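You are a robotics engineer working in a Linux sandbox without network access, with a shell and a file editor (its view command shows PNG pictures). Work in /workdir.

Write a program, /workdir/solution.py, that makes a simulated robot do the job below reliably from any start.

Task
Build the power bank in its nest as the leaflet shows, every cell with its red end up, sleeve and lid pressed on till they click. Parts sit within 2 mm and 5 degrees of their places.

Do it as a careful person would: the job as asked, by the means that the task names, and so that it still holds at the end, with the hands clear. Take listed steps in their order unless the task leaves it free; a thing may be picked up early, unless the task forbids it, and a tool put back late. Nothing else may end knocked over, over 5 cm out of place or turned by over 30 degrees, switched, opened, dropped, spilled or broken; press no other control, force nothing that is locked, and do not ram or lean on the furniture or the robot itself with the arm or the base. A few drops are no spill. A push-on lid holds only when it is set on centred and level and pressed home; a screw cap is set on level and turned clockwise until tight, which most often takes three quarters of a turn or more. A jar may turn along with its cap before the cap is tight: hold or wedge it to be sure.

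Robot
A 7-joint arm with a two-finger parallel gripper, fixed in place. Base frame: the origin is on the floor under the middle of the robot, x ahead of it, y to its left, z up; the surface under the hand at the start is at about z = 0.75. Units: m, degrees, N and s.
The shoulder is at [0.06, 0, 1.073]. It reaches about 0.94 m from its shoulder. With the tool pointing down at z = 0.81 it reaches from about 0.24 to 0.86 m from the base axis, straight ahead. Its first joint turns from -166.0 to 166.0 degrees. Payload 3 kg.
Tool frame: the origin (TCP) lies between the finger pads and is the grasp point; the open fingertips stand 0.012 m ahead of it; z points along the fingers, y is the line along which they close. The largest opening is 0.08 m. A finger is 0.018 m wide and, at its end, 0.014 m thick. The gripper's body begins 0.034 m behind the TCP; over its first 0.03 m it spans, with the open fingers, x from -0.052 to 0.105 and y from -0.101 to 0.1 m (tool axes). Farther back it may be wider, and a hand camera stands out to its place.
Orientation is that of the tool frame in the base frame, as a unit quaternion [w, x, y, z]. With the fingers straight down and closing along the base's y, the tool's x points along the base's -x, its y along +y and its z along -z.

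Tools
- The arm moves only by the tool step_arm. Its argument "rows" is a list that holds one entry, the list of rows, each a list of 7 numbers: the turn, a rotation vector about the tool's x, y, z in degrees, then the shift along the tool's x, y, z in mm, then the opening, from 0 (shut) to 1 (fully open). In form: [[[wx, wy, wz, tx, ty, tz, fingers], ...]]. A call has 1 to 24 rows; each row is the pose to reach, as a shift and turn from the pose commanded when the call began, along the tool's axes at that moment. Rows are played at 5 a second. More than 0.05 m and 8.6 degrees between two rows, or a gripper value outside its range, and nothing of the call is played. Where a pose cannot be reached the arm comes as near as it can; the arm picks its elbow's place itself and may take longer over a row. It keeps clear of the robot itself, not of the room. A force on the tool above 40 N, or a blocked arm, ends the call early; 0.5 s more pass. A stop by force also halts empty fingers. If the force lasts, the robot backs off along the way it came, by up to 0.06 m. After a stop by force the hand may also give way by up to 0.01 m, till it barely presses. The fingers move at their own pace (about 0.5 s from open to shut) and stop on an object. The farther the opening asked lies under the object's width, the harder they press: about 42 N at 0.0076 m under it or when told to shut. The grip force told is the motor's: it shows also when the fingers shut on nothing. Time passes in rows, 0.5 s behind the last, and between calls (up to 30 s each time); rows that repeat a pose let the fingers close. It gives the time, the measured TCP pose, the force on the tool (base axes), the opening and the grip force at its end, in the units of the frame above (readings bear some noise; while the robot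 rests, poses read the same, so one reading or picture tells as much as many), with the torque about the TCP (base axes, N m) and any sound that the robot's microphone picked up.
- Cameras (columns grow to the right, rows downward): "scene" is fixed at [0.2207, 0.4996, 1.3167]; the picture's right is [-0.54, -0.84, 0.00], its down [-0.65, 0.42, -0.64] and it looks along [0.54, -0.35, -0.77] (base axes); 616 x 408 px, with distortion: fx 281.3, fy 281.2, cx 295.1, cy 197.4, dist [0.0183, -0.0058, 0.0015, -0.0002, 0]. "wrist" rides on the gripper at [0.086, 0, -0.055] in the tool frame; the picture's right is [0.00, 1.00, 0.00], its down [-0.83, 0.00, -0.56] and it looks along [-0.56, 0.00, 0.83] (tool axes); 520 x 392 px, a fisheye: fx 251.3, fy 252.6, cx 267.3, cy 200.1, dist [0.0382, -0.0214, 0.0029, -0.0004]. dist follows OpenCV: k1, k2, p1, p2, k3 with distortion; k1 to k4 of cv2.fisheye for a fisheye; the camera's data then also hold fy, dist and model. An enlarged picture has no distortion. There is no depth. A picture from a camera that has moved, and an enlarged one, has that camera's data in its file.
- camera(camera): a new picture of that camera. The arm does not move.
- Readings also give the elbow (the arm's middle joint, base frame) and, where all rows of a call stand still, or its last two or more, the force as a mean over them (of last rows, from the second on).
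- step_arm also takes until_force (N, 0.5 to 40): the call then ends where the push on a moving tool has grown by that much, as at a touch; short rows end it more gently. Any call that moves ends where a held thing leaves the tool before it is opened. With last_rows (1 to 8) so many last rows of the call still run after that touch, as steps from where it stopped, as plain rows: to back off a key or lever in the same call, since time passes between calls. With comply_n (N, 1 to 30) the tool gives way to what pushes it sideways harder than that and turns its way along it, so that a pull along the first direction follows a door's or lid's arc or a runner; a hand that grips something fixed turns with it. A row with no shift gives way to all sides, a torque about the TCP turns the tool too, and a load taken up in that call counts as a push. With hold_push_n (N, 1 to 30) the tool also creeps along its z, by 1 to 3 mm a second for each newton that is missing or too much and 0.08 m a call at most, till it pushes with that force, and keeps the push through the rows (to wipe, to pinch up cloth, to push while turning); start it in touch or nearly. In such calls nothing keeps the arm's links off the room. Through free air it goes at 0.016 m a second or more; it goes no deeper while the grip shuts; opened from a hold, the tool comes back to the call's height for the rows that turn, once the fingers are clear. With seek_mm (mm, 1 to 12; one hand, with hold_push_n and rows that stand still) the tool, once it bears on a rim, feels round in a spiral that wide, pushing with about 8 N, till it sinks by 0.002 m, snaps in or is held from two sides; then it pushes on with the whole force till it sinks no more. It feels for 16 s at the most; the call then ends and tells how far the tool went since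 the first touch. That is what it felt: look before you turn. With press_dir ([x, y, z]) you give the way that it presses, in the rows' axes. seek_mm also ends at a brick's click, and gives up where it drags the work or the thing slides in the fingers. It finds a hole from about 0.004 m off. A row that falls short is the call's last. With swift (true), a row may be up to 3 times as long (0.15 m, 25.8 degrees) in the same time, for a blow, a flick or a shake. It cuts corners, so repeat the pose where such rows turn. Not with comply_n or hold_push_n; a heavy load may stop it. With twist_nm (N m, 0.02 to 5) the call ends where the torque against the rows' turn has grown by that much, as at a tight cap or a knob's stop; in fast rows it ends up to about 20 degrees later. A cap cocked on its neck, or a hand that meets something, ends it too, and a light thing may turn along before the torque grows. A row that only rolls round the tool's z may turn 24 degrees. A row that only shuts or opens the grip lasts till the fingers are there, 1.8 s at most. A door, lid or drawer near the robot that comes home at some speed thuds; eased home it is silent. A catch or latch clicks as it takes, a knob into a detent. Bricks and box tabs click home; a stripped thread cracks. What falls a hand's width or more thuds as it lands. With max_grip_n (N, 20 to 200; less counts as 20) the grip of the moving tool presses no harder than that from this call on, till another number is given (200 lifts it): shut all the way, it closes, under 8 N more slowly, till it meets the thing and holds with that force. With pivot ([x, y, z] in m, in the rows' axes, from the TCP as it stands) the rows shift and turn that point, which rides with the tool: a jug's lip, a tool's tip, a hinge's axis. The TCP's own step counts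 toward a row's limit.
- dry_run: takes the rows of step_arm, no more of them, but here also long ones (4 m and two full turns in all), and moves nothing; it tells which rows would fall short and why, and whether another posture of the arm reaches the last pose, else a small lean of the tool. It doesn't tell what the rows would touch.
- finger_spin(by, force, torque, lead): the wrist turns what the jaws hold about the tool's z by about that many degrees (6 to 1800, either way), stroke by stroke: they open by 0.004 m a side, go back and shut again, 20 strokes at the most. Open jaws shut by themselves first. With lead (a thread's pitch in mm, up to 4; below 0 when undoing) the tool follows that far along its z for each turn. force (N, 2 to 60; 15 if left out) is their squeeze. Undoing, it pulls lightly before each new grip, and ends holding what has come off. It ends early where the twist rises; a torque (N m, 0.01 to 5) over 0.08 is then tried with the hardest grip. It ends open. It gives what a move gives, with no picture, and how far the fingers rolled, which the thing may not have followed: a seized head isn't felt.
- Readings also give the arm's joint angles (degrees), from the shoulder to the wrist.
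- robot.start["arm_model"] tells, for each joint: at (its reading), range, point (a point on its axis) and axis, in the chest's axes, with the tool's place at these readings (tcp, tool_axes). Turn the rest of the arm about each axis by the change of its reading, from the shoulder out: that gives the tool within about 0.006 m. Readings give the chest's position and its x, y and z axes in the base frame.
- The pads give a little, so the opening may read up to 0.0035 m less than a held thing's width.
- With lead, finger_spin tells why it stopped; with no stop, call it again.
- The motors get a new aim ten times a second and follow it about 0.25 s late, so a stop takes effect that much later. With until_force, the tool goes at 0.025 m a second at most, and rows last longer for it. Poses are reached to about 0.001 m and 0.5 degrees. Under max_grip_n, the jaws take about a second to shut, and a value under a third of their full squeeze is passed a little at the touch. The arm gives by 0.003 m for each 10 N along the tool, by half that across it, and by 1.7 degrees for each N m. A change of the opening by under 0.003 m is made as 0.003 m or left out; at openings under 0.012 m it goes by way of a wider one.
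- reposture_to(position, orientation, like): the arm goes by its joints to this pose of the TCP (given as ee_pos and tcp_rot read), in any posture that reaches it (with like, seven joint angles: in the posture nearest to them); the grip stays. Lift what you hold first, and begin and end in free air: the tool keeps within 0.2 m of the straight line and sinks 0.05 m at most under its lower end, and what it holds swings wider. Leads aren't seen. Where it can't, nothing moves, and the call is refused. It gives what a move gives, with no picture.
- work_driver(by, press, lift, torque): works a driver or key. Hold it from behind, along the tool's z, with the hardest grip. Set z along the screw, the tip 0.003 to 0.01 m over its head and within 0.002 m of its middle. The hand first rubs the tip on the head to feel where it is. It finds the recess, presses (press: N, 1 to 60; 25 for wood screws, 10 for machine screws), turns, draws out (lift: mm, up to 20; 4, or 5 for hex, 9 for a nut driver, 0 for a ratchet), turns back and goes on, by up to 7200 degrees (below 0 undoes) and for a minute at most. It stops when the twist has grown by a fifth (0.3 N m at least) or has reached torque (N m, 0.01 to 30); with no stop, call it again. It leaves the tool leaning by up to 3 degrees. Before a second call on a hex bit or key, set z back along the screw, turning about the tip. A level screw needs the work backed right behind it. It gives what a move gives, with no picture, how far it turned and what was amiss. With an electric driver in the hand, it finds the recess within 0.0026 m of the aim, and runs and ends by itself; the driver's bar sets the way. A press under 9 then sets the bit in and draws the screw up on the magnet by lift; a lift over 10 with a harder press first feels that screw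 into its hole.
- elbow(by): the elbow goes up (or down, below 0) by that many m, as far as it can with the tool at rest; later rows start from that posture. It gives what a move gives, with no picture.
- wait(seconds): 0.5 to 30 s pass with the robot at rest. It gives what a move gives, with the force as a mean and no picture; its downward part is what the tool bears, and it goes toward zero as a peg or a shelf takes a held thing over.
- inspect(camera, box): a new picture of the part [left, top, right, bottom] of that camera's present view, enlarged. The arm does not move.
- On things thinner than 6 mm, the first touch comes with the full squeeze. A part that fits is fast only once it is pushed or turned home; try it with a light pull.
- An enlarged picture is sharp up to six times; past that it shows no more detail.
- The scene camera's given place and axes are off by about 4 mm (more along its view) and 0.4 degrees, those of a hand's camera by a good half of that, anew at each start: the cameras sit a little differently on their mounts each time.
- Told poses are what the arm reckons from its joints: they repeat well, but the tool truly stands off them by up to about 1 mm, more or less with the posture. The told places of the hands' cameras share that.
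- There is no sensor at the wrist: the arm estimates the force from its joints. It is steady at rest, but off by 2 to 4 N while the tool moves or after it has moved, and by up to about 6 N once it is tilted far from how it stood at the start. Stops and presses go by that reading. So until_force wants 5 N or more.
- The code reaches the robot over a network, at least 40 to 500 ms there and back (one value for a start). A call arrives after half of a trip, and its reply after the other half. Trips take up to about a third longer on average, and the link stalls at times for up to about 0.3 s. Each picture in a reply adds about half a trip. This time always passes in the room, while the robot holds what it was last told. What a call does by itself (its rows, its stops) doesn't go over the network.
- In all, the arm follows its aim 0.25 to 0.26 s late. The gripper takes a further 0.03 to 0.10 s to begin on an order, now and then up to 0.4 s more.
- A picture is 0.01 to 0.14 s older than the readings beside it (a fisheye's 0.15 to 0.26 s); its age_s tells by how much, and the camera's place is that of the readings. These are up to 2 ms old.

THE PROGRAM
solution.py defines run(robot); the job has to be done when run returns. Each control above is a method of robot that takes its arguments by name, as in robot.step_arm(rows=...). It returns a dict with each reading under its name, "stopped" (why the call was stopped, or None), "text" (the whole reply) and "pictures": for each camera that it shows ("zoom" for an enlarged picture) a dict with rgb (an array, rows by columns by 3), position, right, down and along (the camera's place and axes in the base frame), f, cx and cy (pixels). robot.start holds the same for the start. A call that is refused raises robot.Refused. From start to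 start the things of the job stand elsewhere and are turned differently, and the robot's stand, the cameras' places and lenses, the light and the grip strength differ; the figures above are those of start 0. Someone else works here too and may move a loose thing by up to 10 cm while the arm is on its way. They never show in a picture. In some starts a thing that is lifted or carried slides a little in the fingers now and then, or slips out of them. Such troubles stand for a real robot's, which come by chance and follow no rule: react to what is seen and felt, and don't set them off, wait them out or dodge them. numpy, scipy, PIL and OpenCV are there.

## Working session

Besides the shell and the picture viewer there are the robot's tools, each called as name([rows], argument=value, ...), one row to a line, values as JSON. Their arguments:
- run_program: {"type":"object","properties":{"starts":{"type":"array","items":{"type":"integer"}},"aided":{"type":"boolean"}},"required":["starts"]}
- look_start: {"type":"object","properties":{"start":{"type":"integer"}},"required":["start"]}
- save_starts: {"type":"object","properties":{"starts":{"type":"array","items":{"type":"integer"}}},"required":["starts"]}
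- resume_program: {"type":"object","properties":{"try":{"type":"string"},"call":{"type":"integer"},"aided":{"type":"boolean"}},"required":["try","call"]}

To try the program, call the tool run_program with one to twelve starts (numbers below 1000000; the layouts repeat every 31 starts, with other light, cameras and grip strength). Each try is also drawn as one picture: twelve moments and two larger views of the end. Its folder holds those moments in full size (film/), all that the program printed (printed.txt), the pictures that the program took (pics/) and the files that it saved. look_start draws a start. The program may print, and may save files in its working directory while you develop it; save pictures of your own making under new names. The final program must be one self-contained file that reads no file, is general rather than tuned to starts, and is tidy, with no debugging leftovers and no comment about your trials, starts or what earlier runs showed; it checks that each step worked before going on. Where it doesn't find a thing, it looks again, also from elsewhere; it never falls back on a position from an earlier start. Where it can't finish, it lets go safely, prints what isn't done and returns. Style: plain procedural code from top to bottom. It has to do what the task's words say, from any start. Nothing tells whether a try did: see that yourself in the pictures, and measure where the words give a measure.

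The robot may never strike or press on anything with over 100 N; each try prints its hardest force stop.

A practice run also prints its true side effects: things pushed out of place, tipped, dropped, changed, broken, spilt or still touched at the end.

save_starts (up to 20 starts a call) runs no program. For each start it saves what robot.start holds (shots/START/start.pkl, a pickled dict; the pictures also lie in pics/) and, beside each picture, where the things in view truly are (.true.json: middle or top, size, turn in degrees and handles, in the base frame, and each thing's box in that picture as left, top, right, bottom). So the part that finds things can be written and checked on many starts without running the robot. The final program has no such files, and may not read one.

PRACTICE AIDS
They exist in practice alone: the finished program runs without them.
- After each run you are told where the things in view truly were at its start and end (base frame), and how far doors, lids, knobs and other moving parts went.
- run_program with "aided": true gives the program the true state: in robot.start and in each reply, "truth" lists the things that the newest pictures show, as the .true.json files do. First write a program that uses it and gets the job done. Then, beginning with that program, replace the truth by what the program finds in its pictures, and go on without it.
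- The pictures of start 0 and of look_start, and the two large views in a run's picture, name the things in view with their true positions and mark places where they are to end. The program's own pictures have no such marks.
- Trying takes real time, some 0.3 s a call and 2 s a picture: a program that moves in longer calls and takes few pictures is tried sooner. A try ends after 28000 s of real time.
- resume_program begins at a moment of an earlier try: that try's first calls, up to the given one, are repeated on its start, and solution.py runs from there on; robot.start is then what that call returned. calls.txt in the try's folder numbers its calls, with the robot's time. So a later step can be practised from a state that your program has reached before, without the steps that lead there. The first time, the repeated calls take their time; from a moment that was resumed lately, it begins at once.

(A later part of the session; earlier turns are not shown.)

```bash
cd /workdir; wc -l src/*.py; cat src/10_head.py src/15_dev.py src/20_shapes.py src/30_fit.py
```

```text
dims: hole pitch 22, hole d19 chamfer to 21.3; cap pocket 57x37 (60x40 at top); block 42x14; lid flange ~5 + plug 6, slot 43x15; nest plate ~124x99 (z .756), frame 90x68; rails 2mm
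capture range of all chamfers ~ +-1.4mm; reading noise ~0.15mm/0.06deg per picture
Final program is built from src/*.py by dev/build.sh (concatenation)
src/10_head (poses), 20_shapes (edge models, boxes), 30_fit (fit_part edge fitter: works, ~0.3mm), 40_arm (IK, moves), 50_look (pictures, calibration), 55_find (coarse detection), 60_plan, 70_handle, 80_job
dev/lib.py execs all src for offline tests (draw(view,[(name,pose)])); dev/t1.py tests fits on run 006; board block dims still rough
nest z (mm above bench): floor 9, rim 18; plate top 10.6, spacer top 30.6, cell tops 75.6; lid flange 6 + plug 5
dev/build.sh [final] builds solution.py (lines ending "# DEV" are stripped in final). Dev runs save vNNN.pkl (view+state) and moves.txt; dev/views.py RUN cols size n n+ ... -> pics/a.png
   71 src/10_head.py
   14 src/15_dev.py
  158 src/20_shapes.py
  135 src/30_fit.py
  183 src/40_arm.py
   96 src/50_look.py
   28 src/55_find.py
  225 src/60_plan.py
  115 src/70_handle.py
  138 src/80_job.py
 1163 total
"""Builds the power bank in its nest: plate, spacer, six cells, cap, board, sleeve, lid.

Lengths are in metres unless they are multiplied by MM. A pose is a 4 x 4 matrix. A part's frame
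lies in the middle of its underside, x along its long side and z up as it stands in the bank.
The bench frame lies on the bench under the nest, x toward the leaflet.
"""
from types import SimpleNamespace

import cv2
import numpy as np
from scipy import ndimage
from scipy.optimize import least_squares
from scipy.spatial.transform import Rotation

MM = 0.001
UP = np.array([0.0, 0.0, 1.0])


class Trouble(Exception):
    """A step did not work out; it may be tried again."""


# ---------------------------------------------------------------- poses

def pose_of(position=(0, 0, 0), rotation=np.eye(3)):
    pose = np.eye(4)
    pose[:3, :3], pose[:3, 3] = rotation, position
    return pose


def shift(x=0.0, y=0.0, z=0.0):
    return pose_of((x, y, z))


def turn(axis, degrees):
    return pose_of(rotation=Rotation.from_euler(axis, degrees, degrees=True).as_matrix())


def inverse(pose):
    return np.linalg.inv(pose)


def apply(pose, points):
    return np.asarray(points) @ pose[:3, :3].T + pose[:3, 3]


def unit(vectors):
    return vectors / (np.linalg.norm(vectors, axis=-1, keepdims=True) + 1e-12)


def step_of(vector):
    """The pose of a shift and a rotation vector (radians)."""
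    return pose_of(vector[:3], Rotation.from_rotvec(vector[3:]).as_matrix())


def vector_of(pose):
    return np.r_[pose[:3, 3], Rotation.from_matrix(pose[:3, :3]).as_rotvec()]


def heading(vector):
    return np.degrees(np.arctan2(vector[1], vector[0]))


def angle_between(a, b):
    return np.degrees(np.arccos(np.clip(unit(a) @ unit(b), -1, 1)))


def distance(a, b):
    return np.linalg.norm(a[:3, 3] - b[:3, 3])


import pickle  # DEV
np.set_printoptions(precision=3, suppress=True, linewidth=200)  # DEV
def log(job, kind, goal):  # DEV
    r = job.reply; extra = {k: v for k, v in r.items() if 'sound' in k or 'heard' in k}  # DEV
    open("moves.txt", "a").write(f"{r['clock']} {kind} {r['ee_pos']} err {((job.tool[:3,3]-goal[:3,3])*1e3).round(1)} F {r['contact_force']} open {r['opening']} q {job.joints.round().astype(int)} {(r['stopped'] or '')[:70]} {extra or ''}\n")  # DEV
    if extra: print("SOUND", r['clock'], extra)  # DEV
def note(name, pose, support, before=None):  # DEV
    before = pose if before is None else before  # DEV
    print(f"  fit {name} {pose[:3,3].round(4).tolist()} d {((pose[:3,3]-before[:3,3])*1e3).round(1)} {np.degrees(vector_of(pose @ inverse(before))[3:]).round(1)} s {support:.2f}")  # DEV
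def keep_view(job, picture, view):  # DEV
    job.count = getattr(job, "count", 0) + 1  # DEV
    state = {k: getattr(job, k, None) for k in ("held", "loose", "built", "correction", "mount", "nest", "bench", "opening", "tool")}  # DEV
    pickle.dump(dict(pic={**picture, "rgb": cv2.imencode(".jpg", picture["rgb"][..., ::-1], [cv2.IMWRITE_JPEG_QUALITY, 97, cv2.IMWRITE_JPEG_SAMPLING_FACTOR, cv2.IMWRITE_JPEG_SAMPLING_FACTOR_444])[1]}, state=state, clock=job.reply["clock"], truth=job.reply.get("truth")), open(f"v{job.count:03d}.pkl", "wb"))  # DEV
    print(f"  view {job.count} t={job.reply['clock']}")  # DEV
# ---------------------------------------------------------------- shapes of the parts

def prism(length, width, radius, low, high, at=(0, 0), edges="top bottom sides"):
    """A rounded box in mm, with the edges of it that show in a picture."""
    return SimpleNamespace(half=np.array([length, width]) * MM / 2, radius=radius * MM, low=low * MM,
                           high=high * MM, at=np.array(at) * MM, edges=edges.split())


def block(length, width, low, high, at=(0, 0)):
    """A box in mm, as its middle and its half sizes."""
    return np.array([*at, (low + high) / 2]) * MM, np.array([length, width, high - low]) * MM / 2


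def walls(length, width, thickness, low, high):
    return ([block(length, thickness, low, high, (0, side * (width - thickness) / 2)) for side in (-1, 1)]
            + [block(thickness, width, low, high, (side * (length - thickness) / 2, 0)) for side in (-1, 1)])


HOLES = [(x, y) for x in (-22, 0, 22) for y in (-11, 11)]
CELL_RADIUS, CELL_LENGTH = 9.2 * MM, 65 * MM
RIM = 18 * MM

OUTLINES = {
    "nest": [prism(120.6, 96.4, 5, 0, 5.6, edges="top"), prism(90.6, 67.6, 4, 6, 11.6, edges="top"),
             prism(79.2, 57, 0, 6, 12, edges="top"), prism(75, 53, 3, 6, 17.6, edges="top"),
             prism(70.4, 48.3, 0, 9, 16.5, edges="top"),
             prism(8, 8, 4, 6, 7.8, (-53.5, 0), "top"), prism(8, 8, 4, 6, 7.8, (53.5, 0), "top")],
    "plate": [prism(69, 47, 3, 0, 1.5, edges="contour")] + [prism(12.2, 12.2, 6.1, 0, 1.9, at, "top") for at in HOLES],
    "spacer": [prism(69, 47, 3, 0, 20)] + [prism(21.1, 21.1, 10.55, 0, 20, at, "top") for at in HOLES],
    "cell": [prism(18.4, 18.4, 9.2, 0.2, 64.8)],
    "cap": [prism(69, 47, 3, 0, 12), prism(59.6, 39.5, 0, 0, 12, edges="top"),
            prism(8, 6, 0, 0, 9.8, (-20, 0), "top"), prism(8, 6, 0, 0, 9.8, (20, 0), "top")],
    "board": [prism(56, 36, 1.5, 0, 1.6, edges="contour"), prism(42, 13.6, 0.8, 1.7, 16.5),
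              prism(5.3, 5.3, 2.65, 0, 17, edges="top")],
    "sleeve": [prism(75, 53, 3, 0, 72)],
    "lid": [prism(75, 53, 4, 5.1, 11), prism(43.4, 15, 0, 0, 11, edges="top")],
}
BODIES = {
    "nest": ([block(120, 96, 0, 5.6)] + walls(90, 67, 5, 6, 11.6) + walls(74, 52, 1.8, 6, 16.5)
             + walls(75, 53, 1.2, 6, 17.6)),
    "plate": [block(69, 47, 0, 1.5)],
    "spacer": [block(69, 43, 0, 20), block(65, 47, 0, 20)],
    "cell": [block(17, 7, 0, 65), block(7, 17, 0, 65), block(13, 13, 0, 65)],
    "cap": [block(69, 43, 0, 9.5), block(65, 47, 0, 9.5)] + walls(67.5, 45.5, 4, 9.5, 12),
    "board": [block(56, 36, 0, 1.6), block(42, 13.6, 1.6, 16.5)],
    "sleeve": [block(75, 47, 0, 72), block(69, 53, 0, 72), block(73, 51, 0, 72)],
    "lid": [block(75, 47, 5, 11), block(69, 53, 5, 11), block(69, 47, 0, 5)],
}


def boxes_of(name, pose):
    return [(pose @ shift(*middle), half) for middle, half in BODIES[name]]


def rim_pieces(shape):
    """Short pieces of a prism's outline: five points each, and the outward normals there."""
    along = np.linspace(-0.4, 0.4, 5)
    if shape.radius >= shape.half.min() - 1e-6:
        count = 12 if shape.radius > 8 * MM else 6
        angles = (np.arange(count)[:, None] + along) * 2 * np.pi / count
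        normals = np.stack([np.cos(angles), np.sin(angles)], -1)
        return shape.at + shape.radius * normals, normals
    points, normals = [], []
    for normal in np.array([[1.0, 0], [-1, 0], [0, 1], [0, -1]]):
        tangent = normal[::-1]
        reach = np.abs(tangent) @ shape.half - max(shape.radius, 0.7 * MM)
        count = max(1, round(reach / (3 * MM)))
        spots = ((np.arange(count)[:, None] + 0.5 + along) / count * 2 - 1) * reach
        points.append(shape.at + normal * shape.half + spots[..., None] * tangent)
        normals.append(np.broadcast_to(normal, points[-1].shape))
    return np.concatenate(points), np.concatenate(normals)


def edge_pieces(name, eye):
    """The pieces of a part's edges that face an eye; both are given in the part's frame."""
    pieces = []
    for shape in OUTLINES[name]:
        points, normals = rim_pieces(shape)
        facing = np.sum(normals[:, 2] * (eye[:2] - points[:, 2]), -1) > 0
        every = np.ones(len(points), bool)
        top = every if eye[2] > shape.high else facing
        bottom = every if eye[2] < shape.low else facing
        if "contour" in shape.edges:
            top = ~facing
        for height, keep, kind in ((shape.high, top, "top"), (shape.low, bottom, "bottom")):
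            if kind in shape.edges or "contour" in shape.edges:
                pieces.append(np.concatenate([points[keep], np.full((keep.sum(), 5, 1), height)], -1))
        if "sides" in shape.edges:
            count = max(1, round((shape.high - shape.low) / (6 * MM)))
            heights = shape.low + (shape.high - shape.low) / count * (
                np.arange(count)[:, None] + np.linspace(0.15, 0.85, 5))
            for corner in np.array([[1, 1], [1, -1], [-1, 1], [-1, -1]]):
                middle = shape.at + corner * (shape.half - shape.radius)
                toward = eye[:2] - middle
                spread = np.arccos(min(1.0, shape.radius / np.linalg.norm(toward)))
                for angle in np.radians(heading(toward)) + np.array([-spread, spread]):
                    normal = np.array([np.cos(angle), np.sin(angle)])
                    if np.all(normal * corner > 0):
                        spot = np.broadcast_to(middle + shape.radius * normal, (count, 5, 2))
                        pieces.append(np.concatenate([spot, heights[..., None]], -1))
    return np.concatenate(pieces)


def hidden(points, eye, boxes, margin=0.0):
    """Which points lie behind one of the boxes, seen from the eye."""
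    result = np.zeros(len(points), bool)
    for pose, half in boxes:
        start = (points - pose[:3, 3]) @ pose[:3, :3]
        ray = (eye - points) @ pose[:3, :3] + 1e-12
        size = np.maximum(half + margin, 1e-5)
        a, b = (-size - start) / ray, (size - start) / ray
        enter, leave = np.minimum(a, b).max(1), np.maximum(a, b).min(1)
        result |= (enter < leave) & (leave > 0) & (enter < 1)
    return result


def gap_to(points, boxes):
    """How far each point is from the nearest box; below 0 inside one."""
    gaps = np.full(len(points), 1.0)
    for pose, half in boxes:
        out = np.abs((points - pose[:3, 3]) @ pose[:3, :3]) - half
        gaps = np.minimum(gaps, np.linalg.norm(np.maximum(out, 0), axis=1) + np.minimum(out.max(1), 0))
    return gaps


def hand_boxes(tool, opening):
    side = opening / MM / 2
    parts = [block(64, 204, -100, -36)]
    for sign in (-1, 1):
        parts += [block(18, 14, -7, 12, (0, sign * (side + 7))), block(20, 18, -36, -7, (0, sign * (side + 17)))]
    return [(tool @ shift(*middle), half) for middle, half in parts]


def box_points(middle, half, spacing):
    """Points all over the faces of a box."""
    lines = [np.linspace(-h, h, 2 + int(2 * h / spacing)) for h in half]
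    points = np.stack(np.meshgrid(*lines), -1).reshape(-1, 3)
    return middle + points[np.any(np.abs(points) > half - 1e-9, 1)]


def points_of(name):
    return np.concatenate([box_points(*body, 8 * MM) for body in BODIES[name]])


PALM_POINTS = np.concatenate([box_points(*body, 12 * MM) for body in (
    block(44, 202, -44, -34), block(84, 202, -110, -44, (-10, 0)), block(36, 44, -95, -44, (87, 0)),
    block(110, 110, -250, -110))])


def finger_points(opening):
    """Points round both fingers, whose ends have rounded corners."""
    outline = [(x * sign, z) for sign in (-1, 1) for x, z in ((0, 12), (4.5, 12), (7.7, 10.7), (9, 7.5), (9, 0), (9, -7))]
    points = [(x, y, z) for x, z in outline for y in (0, 7, 14)]
    points += [(x, y, z) for x in (-10, 10) for z, ys in ((-18, (14, 21)), (-26, (12, 26))) for y in ys]
    points = np.array(points) * MM + [0, opening / 2, 0]
    return np.concatenate([points, points * [1, -1, 1]])


# ---------------------------------------------------------------- pictures and edge fitting

def view_of(picture, correction=np.eye(4)):
    """A picture with its camera's pose, as told and as corrected."""
    axes = np.stack([picture["right"], picture["down"], picture["along"]], 1)
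    told = pose_of(picture["position"], Rotation.from_matrix(axes).as_matrix())
    return SimpleNamespace(image=np.asarray(picture["rgb"], np.float32), told=told, pose=told @ correction,
                           f=np.array([picture["f"], picture.get("fy", picture["f"])]),
                           centre=np.array([picture["cx"], picture["cy"]]), dist=picture.get("dist"),
                           fisheye=picture.get("model") == "fisheye", boxes=[])


def project(view, points):
    local = (np.asarray(points) - view.pose[:3, 3]) @ view.pose[:3, :3]
    flat, depth, k = local[..., :2], local[..., 2:], view.dist
    if view.fisheye:
        off = np.linalg.norm(flat, axis=-1, keepdims=True) + 1e-12
        t = np.minimum(np.arctan2(off, depth), 1.6)
        flat = flat / off * t * (1 + k[0] * t**2 + k[1] * t**4 + k[2] * t**6 + k[3] * t**8)
    else:
        flat = np.clip(flat / np.maximum(depth, 1e-4), -2, 2)
        if k is not None:
            r2 = np.sum(flat**2, -1, keepdims=True)
            p = np.array([k[3], k[2]])
            flat = flat * (1 + k[0] * r2 + k[1] * r2**2 + k[4] * r2**3 + 2 * (flat @ p)[..., None]) + r2 * p
    return view.centre + view.f * flat


def in_picture(view, pixels, margin=2):
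    size = np.array(view.image.shape[1::-1])
    inside = np.all((pixels > margin) & (pixels < size - 1 - margin), -1)
    if view.fisheye:
        inside &= np.linalg.norm((pixels - view.centre) / view.f, axis=-1) < 1.05
    return inside


def colours_at(view, pixels):
    flat = pixels.reshape(-1, pixels.shape[-2], 2).astype(np.float32)
    colours = cv2.remap(view.image, flat[..., 0], flat[..., 1], cv2.INTER_LINEAR, borderMode=cv2.BORDER_REPLICATE)
    return colours.reshape(*pixels.shape[:-1], 3)


def edge_profiles(view, name, pose, frame, reach):
    """For each visible piece of edge: how strong the picture's edges are across it, within reach (m),
    and how many pixels it moves across itself for a step of the part along and about the frame's axes."""
    eye = view.pose[:3, 3]
    points = apply(pose, edge_pieces(name, apply(inverse(pose), eye)))
    pixels = project(view, points)
    keep = in_picture(view, pixels, 4).all(1) & (np.linalg.norm(pixels[:, 4] - pixels[:, 0], axis=1) > 1)
    for end in (0, 4):
        keep &= ~hidden(points[:, end], eye, boxes_of(name, pose), -0.4 * MM)
        keep &= ~hidden(points[:, end], eye, view.boxes)
    points, pixels = points[keep], pixels[keep]
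    if len(points) < 4:
        return None
    scale = view.f[0] / np.linalg.norm(pose[:3, 3] - eye)
    span = int(np.ceil(reach * scale)) + 4
    tangents = unit(np.gradient(pixels, axis=1))
    normals = np.stack([-tangents[..., 1], tangents[..., 0]], -1)
    offsets = np.arange(-2 * span, 2 * span + 1) / 2
    strips = colours_at(view, pixels[:, :, None] + normals[:, :, None] * offsets[:, None]).mean(1)
    slopes = ndimage.gaussian_filter1d(np.sqrt(strips + 8), 1.6, axis=1, order=1)
    strength = np.linalg.norm(slopes, axis=-1)
    middle = points[:, 2]
    moves = [np.broadcast_to(axis, middle.shape) for axis in frame[:3, :3].T]
    moves += [np.cross(axis, middle - frame[:3, 3]) for axis in frame[:3, :3].T]
    rates = np.stack([np.sum((project(view, middle + 1e-5 * move) - pixels[:, 2]) * normals[:, 2], -1) / 1e-5
                      for move in moves], 1)
    return SimpleNamespace(strength=strength, span=span, rates=rates, scale=scale, points=points)


def edge_peaks(profile):
    """Sub-pixel offsets of the profiles' samples, and the weights of those that are peaks."""
    s = profile.strength
    before, after = np.roll(s, 1, 1), np.roll(s, -1, 1)
    peak = (s > before) & (s >= after) & (s > 0.03)
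    peak[:, [0, -1]] = False
    fine = np.where(peak, 0.5 * (before - after) / np.minimum(before - 2 * s + after, -1e-9), 0)
    return (np.arange(s.shape[1]) + fine) / 2 - profile.span, peak * s / (s + 0.15)


def settle_on_edges(profiles, step, spread, widths):
    """Draws the step onto the nearest edges; gives the step and each piece's miss (m) and edge weight."""
    peaks = [edge_peaks(profile) for profile in profiles]
    rates = np.concatenate([profile.rates / profile.scale for profile in profiles])
    for width in widths:
        aims, weights = [], []
        for profile, (offsets, weight) in zip(profiles, peaks):
            miss = (offsets - (profile.rates @ step)[:, None]) / profile.scale
            liking = weight / (1 + (miss / max(width, 0.6 / profile.scale))**2)**2
            rows, best = np.arange(len(miss)), liking.argmax(1)
            aims.append(offsets[rows, best] / profile.scale)
            weights.append(np.stack([liking[rows, best], weight[rows, best]]))
        aims, (liking, weight) = np.concatenate(aims), np.concatenate(weights, 1)
        scaled = rates * spread
        normal = scaled.T @ (scaled * liking[:, None]) + (0.4 * MM)**2 * np.eye(6)
        step = spread * np.linalg.solve(normal, scaled.T @ (aims * liking))
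    return step, aims - rates @ step, weight, liking


def fit_part(views, name, pose, spread, frame=None, loose=0):
    """Fits a part's edges to the pictures. spread: how far it may be off, along (mm) and about (degrees)
    the frame's axes; loose: what is allowed on top of that once it is caught. Gives the pose and
    the share of its visible edges that the pictures bear out."""
    to_si = np.array([MM] * 3 + [np.pi / 180] * 3)
    spread = np.array(spread, float) * to_si
    if frame is None:
        frame = pose_of(apply(pose, BODIES[name][0][0]))
    reach = np.linalg.norm(spread[:3]) + 0.04 * np.linalg.norm(spread[3:]) + 1.5 * MM
    profiles = [p for p in (edge_profiles(view, name, pose, frame, reach) for view in views) if p]
    if not profiles:
        return pose, 0.0
    steps = np.random.default_rng(0).uniform(-1, 1, (3000, 6)) * spread
    steps[0] = 0
    scores = 0
    for profile in profiles:
        blur = max(1.5, 0.16 * reach * profile.scale)
        strength = ndimage.gaussian_filter1d(profile.strength / (profile.strength + 0.25), blur, axis=1)
        index = np.rint(2 * (steps @ profile.rates.T + profile.span)).astype(int)
        scores = scores + strength[np.arange(len(strength)), index.clip(0, strength.shape[1] - 1)].sum(1)
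    tries = [settle_on_edges(profiles, steps[i], spread, np.array([1.2, 0.8, 0.5, 0.4]) * MM)
             for i in np.argsort(-scores)[:10]]
    step = max(tries, key=lambda result: result[3].sum())[0]
    for _ in range(2):
        pose = frame @ step_of(step) @ inverse(frame) @ pose
        profiles = [p for p in (edge_profiles(view, name, pose, frame, 1.5 * MM) for view in views) if p]
        if not profiles:
            return pose, 0.0
        step, miss, weight, _ = settle_on_edges(profiles, np.zeros(6), spread + loose * to_si,
                                                np.array([0.6, 0.45, 0.35, 0.35]) * MM)
    near = np.concatenate([np.full(len(p.rates), max(0.45 * MM, 0.8 / p.scale)) for p in profiles])
    support = np.sum(np.minimum(1, weight / 0.4) * (np.abs(miss) < near)) / max(len(miss), 12)
    return frame @ step_of(step) @ inverse(frame) @ pose, float(support)
```

```bash
cd /workdir; cat src/40_arm.py src/50_look.py src/55_find.py
```

```text
# ---------------------------------------------------------------- the arm

FULL_OPENING = 80 * MM
DOWN = turn("y", 180)


def take_reading(job, reply):
    w, x, y, z = reply["tcp_rot"]
    job.reply = reply
    job.tool = pose_of(reply["ee_pos"], Rotation.from_quat([x, y, z, w]).as_matrix())
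    job.joints = np.array(reply["joint angles"], float)
    job.opening = reply["opening"]


def arm_frames(job, joints):
    """For rows of joint angles: the tool's places and axes, and the joints' places and axes."""
    model, chest = job.robot.start["arm_model"], np.array(job.robot.start["chest position"])
    rotation, offset = np.tile(np.eye(3), (len(joints), 1, 1)), np.zeros((len(joints), 3))
    places, axes = [], []
    for i in range(7):
        point, axis = chest + model["point"][i], unit(np.array(model["axis"][i], float))
        places.append(rotation @ point + offset)
        axes.append(rotation @ axis)
        cross, angle = np.cross(np.eye(3), axis), np.radians(joints[:, i] - model["at"][i])[:, None, None]
        rotation = rotation @ (np.eye(3) + np.sin(angle) * cross + (1 - np.cos(angle)) * (cross @ cross))
        offset = places[-1] - rotation @ point
    return (rotation @ (chest + model["tcp"]) + offset, rotation @ np.array(model["tool_axes"]).T,
            np.stack(places, 1), np.stack(axes, 1))


def solve_joints(job, goal, joints, rounds):
    """Draws rows of joint angles to a tool pose, the third joint held. Gives them and which arrived."""
    low, high = np.array(job.robot.start["arm_model"]["range"]).T
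    for _ in range(rounds):
        tcp, rotation, places, axes = arm_frames(job, joints)
        twist = Rotation.from_matrix(goal[:3, :3] @ rotation.transpose(0, 2, 1)).as_rotvec()
        error = np.c_[goal[:3, 3] - tcp, 0.3 * twist]
        rates = np.concatenate([np.cross(axes, tcp[:, None] - places), 0.3 * axes], 2)
        rates[:, 2] = 0
        normal = rates.transpose(0, 2, 1) @ rates + 1e-4 * np.eye(6)
        change = np.degrees(rates @ np.linalg.solve(normal, error[..., None]))[..., 0]
        joints = np.clip(joints + change / np.maximum(1, np.abs(change).max(1, keepdims=True) / 20), low, high)
    return joints, np.linalg.norm(error, axis=1) < 0.5 * MM


def within_reach(job, goal):
    return np.linalg.norm(apply(goal, [0, 0, -0.207]) - job.shoulder) < 0.805


def postures(job, goals):
    """Postures for the first of some tool poses from which the arm can go on through the others,
    the most comfortable first, and their costs."""
    if not all(within_reach(job, goal) for goal in goals):
        return np.zeros((0, 7)), np.zeros(0)
    low, high = np.array(job.robot.start["arm_model"]["range"]).T
    bearing = heading(goals[0][:3, 3] - job.shoulder)
    seeds = np.array([[bearing - swivel, 40, swivel, 105, forearm, 35, roll] for swivel in (-30, -15, 0, 15, 30)
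                      for forearm in (-100, 0, 100) for roll in (-160, -45, 70)], float)
    first, good = solve_joints(job, goals[0], seeds, 35)
    first = first[good]
    if len(first) == 0:
        return first, np.zeros(0)
    first = first[np.unique(np.round(first[:, [2, 4, 6]] / 5), axis=0, return_index=True)[1]]
    joints, costs = first, np.zeros(len(first))
    for goal in goals:
        joints, good = solve_joints(job, goal, joints, 10)
        margin = np.minimum(joints - low, high - joints)
        margin[:, 3] -= 18
        cost = ((joints[:, 2] / 30)**2 + np.sum(np.maximum(0, 22 - margin)**2, 1) / 100
                + np.maximum(0, 22 - joints[:, 5]) / 8 + np.abs(joints - first).max(1) / 40)
        wrist_height = arm_frames(job, joints)[2][:, 4, 2] - job.bench[2, 3]
        costs = np.maximum(costs, np.where(good & (margin.min(1) > 2) & (wrist_height > 0.085), cost, np.inf))
    order = np.argsort(costs)[:np.isfinite(costs).sum()]
    return first[order], costs[order]


def check_hold(job):
    if job.held and job.opening < job.held.width - 4 * MM:
        name, job.held = job.held.name, None
        raise Trouble(f"the {name} slipped out of the fingers")


def move(job, goal, step=40 * MM, guard=None, rest=0, **options):
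    """Moves the tool straight to a pose, by at most step a row. With a guard (N) the move ends at a touch.
    Tells whether it was stopped by one; any other stop is trouble."""
    if guard:
        options["until_force"] = guard
    while True:
        way = vector_of(inverse(job.aim) @ goal)
        count = int(max(1, np.ceil(np.linalg.norm(way[:3]) / step), np.ceil(np.degrees(np.linalg.norm(way[3:])) / 6)))
        played = min(count, 24 - rest)
        rows = [[*np.degrees(way[3:]) * k / count, *way[:3] / MM * k / count, job.fingers / FULL_OPENING]
                for k in range(1, played + 1)]
        rows += rows[-1:] * (rest if played == count else 0)
        take_reading(job, job.robot.step_arm(rows=[np.array(rows).tolist()], **options))
        job.aim = job.aim @ step_of(way * played / count)
        stopped = job.reply["stopped"]
        log(job, "move", goal)  # DEV
        if stopped:
            job.aim = job.tool
        check_hold(job)
        if stopped:
            if guard and "force" in stopped:
                return True
            raise Trouble(f"the arm was stopped: {stopped}")
        if played == count:
            return False


def move_exactly(job, goal, tolerance=0.35 * MM, step=10 * MM):
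    """Moves to a pose and makes up for what the joints' friction leaves over."""
    move(job, goal, step, rest=1)
    for _ in range(4):
        miss = inverse(job.tool) @ goal
        if np.linalg.norm(miss[:3, 3]) < tolerance:
            break
        move(job, job.aim @ step_of(0.8 * vector_of(miss)), rest=1)


def set_fingers(job, opening):
    job.fingers = float(np.clip(opening, 0, FULL_OPENING))
    move(job, job.aim, rest=2)


def raised(pose, height):
    return shift(z=height) @ pose


def path_is_clear(job, start, end, boxes):
    """Whether the hand, its load and the wrist keep off the boxes from one posture to another."""
    count = 3 + int(np.abs(end - start).max() / 2.5)
    tcp, rotation, places, _ = arm_frames(job, np.linspace(start, end, count))
    points = np.concatenate([PALM_POINTS[::2], finger_points(job.opening)])
    if job.held:
        points = np.concatenate([points, apply(job.held.pose, points_of(job.held.name))])
    points = (points @ rotation.transpose(0, 2, 1) + tcp[:, None]).reshape(-1, 3)
    points = points[points[:, 2] < job.bench[2, 3] + 0.3]
    return gap_to(points, boxes).min(initial=1) > 7 * MM and gap_to(places[:, 4], boxes).min() > 0.075


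def swing(job, goal, joints, depth=0):
    """Goes by the joints to a posture; in halves where the robot won't take it in one."""
    x, y, z, w = Rotation.from_matrix(goal[:3, :3]).as_quat().tolist()
    try:
        reply = job.robot.reposture_to(position=goal[:3, 3].tolist(), orientation=[w, x, y, z], like=joints.tolist())
    except job.robot.Refused as refusal:
        if depth == 2:
            raise Trouble(f"the arm can't get there: {refusal}")
        halfway = (job.joints + joints) / 2
        tcp, rotation, _, _ = arm_frames(job, halfway[None])
        swing(job, pose_of(tcp[0], Rotation.from_matrix(rotation[0]).as_matrix()), halfway, depth + 1)
        swing(job, goal, joints, depth + 1)
        return
    take_reading(job, reply)
    job.aim = job.tool if reply["stopped"] else goal
    log(job, "swing", goal)  # DEV
    check_hold(job)
    if reply["stopped"]:
        raise Trouble(f"the arm was stopped: {reply['stopped']}")


def travel(job, goal, onward=()):
    """Takes the tool to a pose, as low as the things on the bench allow, in a posture that suits
    the poses that follow."""
    choices, costs = postures(job, [goal, *onward])
    order = np.argsort(costs + np.abs(choices - job.joints).max(1) / 150)
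    boxes = obstacles(job)
    floor = min(job.aim[2, 3], goal[2, 3])
    for joints in choices[order[:4]]:
        for height in floor + np.array([0, 0.02, 0.04, 0.06, 0.09, 0.12, 0.16, 0.22]):
            start, end = (raised(pose, max(0, height - pose[2, 3])) for pose in (job.aim, goal))
            (first,), reached_start = solve_joints(job, start, job.joints[None], 12)
            (last,), reached_end = solve_joints(job, end, joints[None], 12)
            if reached_start[0] and reached_end[0] and path_is_clear(job, first, last, boxes):
                if distance(start, job.aim) > MM:
                    move(job, start, 20 * MM)
                swing(job, end, last)
                if distance(end, goal) > MM:
                    move(job, goal, 20 * MM)
                return
    raise Trouble("no clear way for the arm")


# ---------------------------------------------------------------- looking with the wrist camera

def camera_now(job):
    """The wrist camera as it stands now, without a picture."""
    return SimpleNamespace(**{**vars(job.lens), "pose": job.tool @ job.mount @ job.correction})


def look(job, points=None):
    """Takes a picture, enlarged round some points if they are given."""
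    take_reading(job, job.robot.wait(seconds=0.5))
    check_hold(job)
    if points is None:
        picture = job.robot.camera(camera="wrist")["pictures"]["wrist"]
    else:
        pixels = project(camera_now(job), points)
        size = np.array(job.lens.image.shape[1::-1])
        half = np.maximum((pixels.max(0) - pixels.min(0)) / 2 + 6, 45)
        middle = np.clip((pixels.max(0) + pixels.min(0)) / 2, 30, size - 30)
        box = np.r_[np.maximum(middle - half, 0), np.minimum(middle + half, size)]
        picture = job.robot.inspect(camera="wrist", box=[int(v) for v in box])["pictures"]["zoom"]
    view = view_of(picture, job.correction)
    job.mounts.append(vector_of(inverse(job.mount) @ inverse(job.tool) @ view.told))
    view.tool = view.told @ inverse(job.mount)
    view.boxes = hand_boxes(view.tool, job.opening)
    keep_view(job, picture, view)  # DEV
    return view


def corners_of(name, pose, margin=6 * MM):
    signs = np.array([[a, b, c] for a in (-1, 1) for b in (-1, 1) for c in (-1, 1)])
    return apply(pose, np.concatenate([middle + signs * (half + margin) for middle, half in BODIES[name]]))


def seen_past(view, boxes):
    """The same view with more things in the way."""
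    return SimpleNamespace(**{**vars(view), "boxes": view.boxes + boxes})


def viewpoint(job, point, bearing, lean, away):
    """The tool's pose that has a point in the middle of the picture. The fingers lean toward the bearing."""
    tool = turn("z", bearing) @ turn("y", -lean) @ DOWN
    return shift(*(point - apply(tool @ job.mount, [0, 0, away]))) @ tool


def calibrate(job):
    """Looks at the nest from several sides and finds both its pose and how the camera sits on the hand."""
    bearing = heading(job.nest[:3, 3] - job.shoulder)
    sightings = []
    for turned, lean, away in ((0, 0, 0.24), (-65, 0, 0.17), (10, -25, 0.17), (90, 0, 0.17), (170, 0, 0.17),
                               (110, 25, 0.18)):
        target = viewpoint(job, apply(job.nest, [0, 0, 10 * MM]), bearing + turned, lean, away)
        if not hand_fits(job, target, job.opening, obstacles(job), 15 * MM) or not len(postures(job, [target])[0]):
            continue
        travel(job, target)
        view = look(job, corners_of("nest", job.nest))
        first = not sightings
        pose, support = fit_part([view], "nest", job.nest, [9, 9, 4, 0, 0, 3] if first else [5, 5, 3, 0, 0, 1],
                                 loose=np.array([0, 0, 0, 0.6, 0.6, 0]))
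        note("nest", pose, support)  # DEV
        if support > 0.6:
            sightings.append((view, project(view, corners_of("nest", pose, 0))))
            if first:
                job.nest = shift(*pose[:3, 3]) @ turn("z", heading(pose[:3, 0]))
    if len(sightings) < 3:
        raise Trouble("the nest was not seen well enough")

    def misfit(x, height):
        nest = shift(*x[6:9]) @ job.nest @ turn("z", x[9])
        misses = [x[:3] / (6 * MM), x[3:6] / 0.012, [(nest[2, 3] - height) / (0.05 * MM)]]
        for view, pixels in sightings:
            view.pose = view.told @ step_of(x[:6])
            misses.append((project(view, corners_of("nest", nest, 0)) - pixels).ravel() / np.sqrt(len(pixels)))
        return np.concatenate(misses)

    x = least_squares(misfit, np.zeros(10), x_scale="jac", args=(touch_rim(job, bearing),)).x
    job.correction = step_of(x[:6])
    job.nest = shift(*x[6:9]) @ job.nest @ turn("z", x[9])
    job.mount = job.mount @ step_of(np.mean(job.mounts, 0))
    job.bench = job.nest @ turn("z", -90)
    print("calib", x[:3] * 1e3, np.degrees(x[3:6]), job.nest[:3, 3], np.std(misfit(x, job.nest[2, 3])[7:]) * 8)  # DEV


def touch_rim(job, bearing):
    """Sets the fingertips lightly on the foot's rim and gives the height of the bench."""
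    over = min((job.nest @ turn("z", flip) @ shift(z=RIM + 12 * MM) @ DOWN for flip in (0, 180)),
               key=lambda pose: abs((heading(-pose[:3, 0]) - bearing - 45 + 180) % 360 - 180))
    job.fingers = 38 * MM
    travel(job, raised(over, 30 * MM), [over])
    move(job, raised(over, 7 * MM), 10 * MM)
    if not move(job, raised(over, -9 * MM), 0.8 * MM, guard=6):
        raise Trouble("the foot's rim was not felt")
    height = job.tool[2, 3] - 12 * MM - RIM
    move(job, raised(over, 40 * MM), 15 * MM)
    return height


def truth_pose(t):
    n = {'battery cell': 'cell'}.get(t['name'], t['name'].split()[-1])
    if n not in OUTLINES: return None
    h = t['size'][2]
    P = shift(*t['centre']) @ turn('z', t['yaw'])
    if t['tilt'] > 45: P = P @ turn('x', 90)
    return SimpleNamespace(name=n, pose=P @ shift(z=-h / 2))


def find_bench(job):
    cells = [t for t in job.robot.start['truth'] if t['name'] == 'battery cell']
    job.bench = shift(*np.median([c['centre'] for c in cells], 0)[:2], 0.75) @ turn('z', cells[0]['yaw'] + 90) @ shift(0.14, -0.125)
    job.nest = job.bench @ turn('z', 90)


def survey(job):
    bearing = heading(job.bench[:3, 0])
    job.fingers = FULL_OPENING
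    if job.tool[2, 3] < 0.95: move(job, raised(job.aim, 0.05))
    travel(job, viewpoint(job, apply(job.bench, [0, 0.02, 0]), bearing + 15, -5, 0.42))
    view = look(job)
    job.loose = [p for p in map(truth_pose, job.robot.camera(camera='wrist')['truth']) if p and np.linalg.norm((middle_of(p) - job.nest[:3, 3])[:2]) > 0.04]
    for p in job.loose:
        if p.name == 'cell':
            a, b = colours_at(view, project(view, apply(p.pose, [[[0, .009, .004], [0, .009, .061]]])))[0]
            if a[0] / a[2] > b[0] / b[2]: p.pose = p.pose @ shift(z=0.065) @ turn('y', 180)
```

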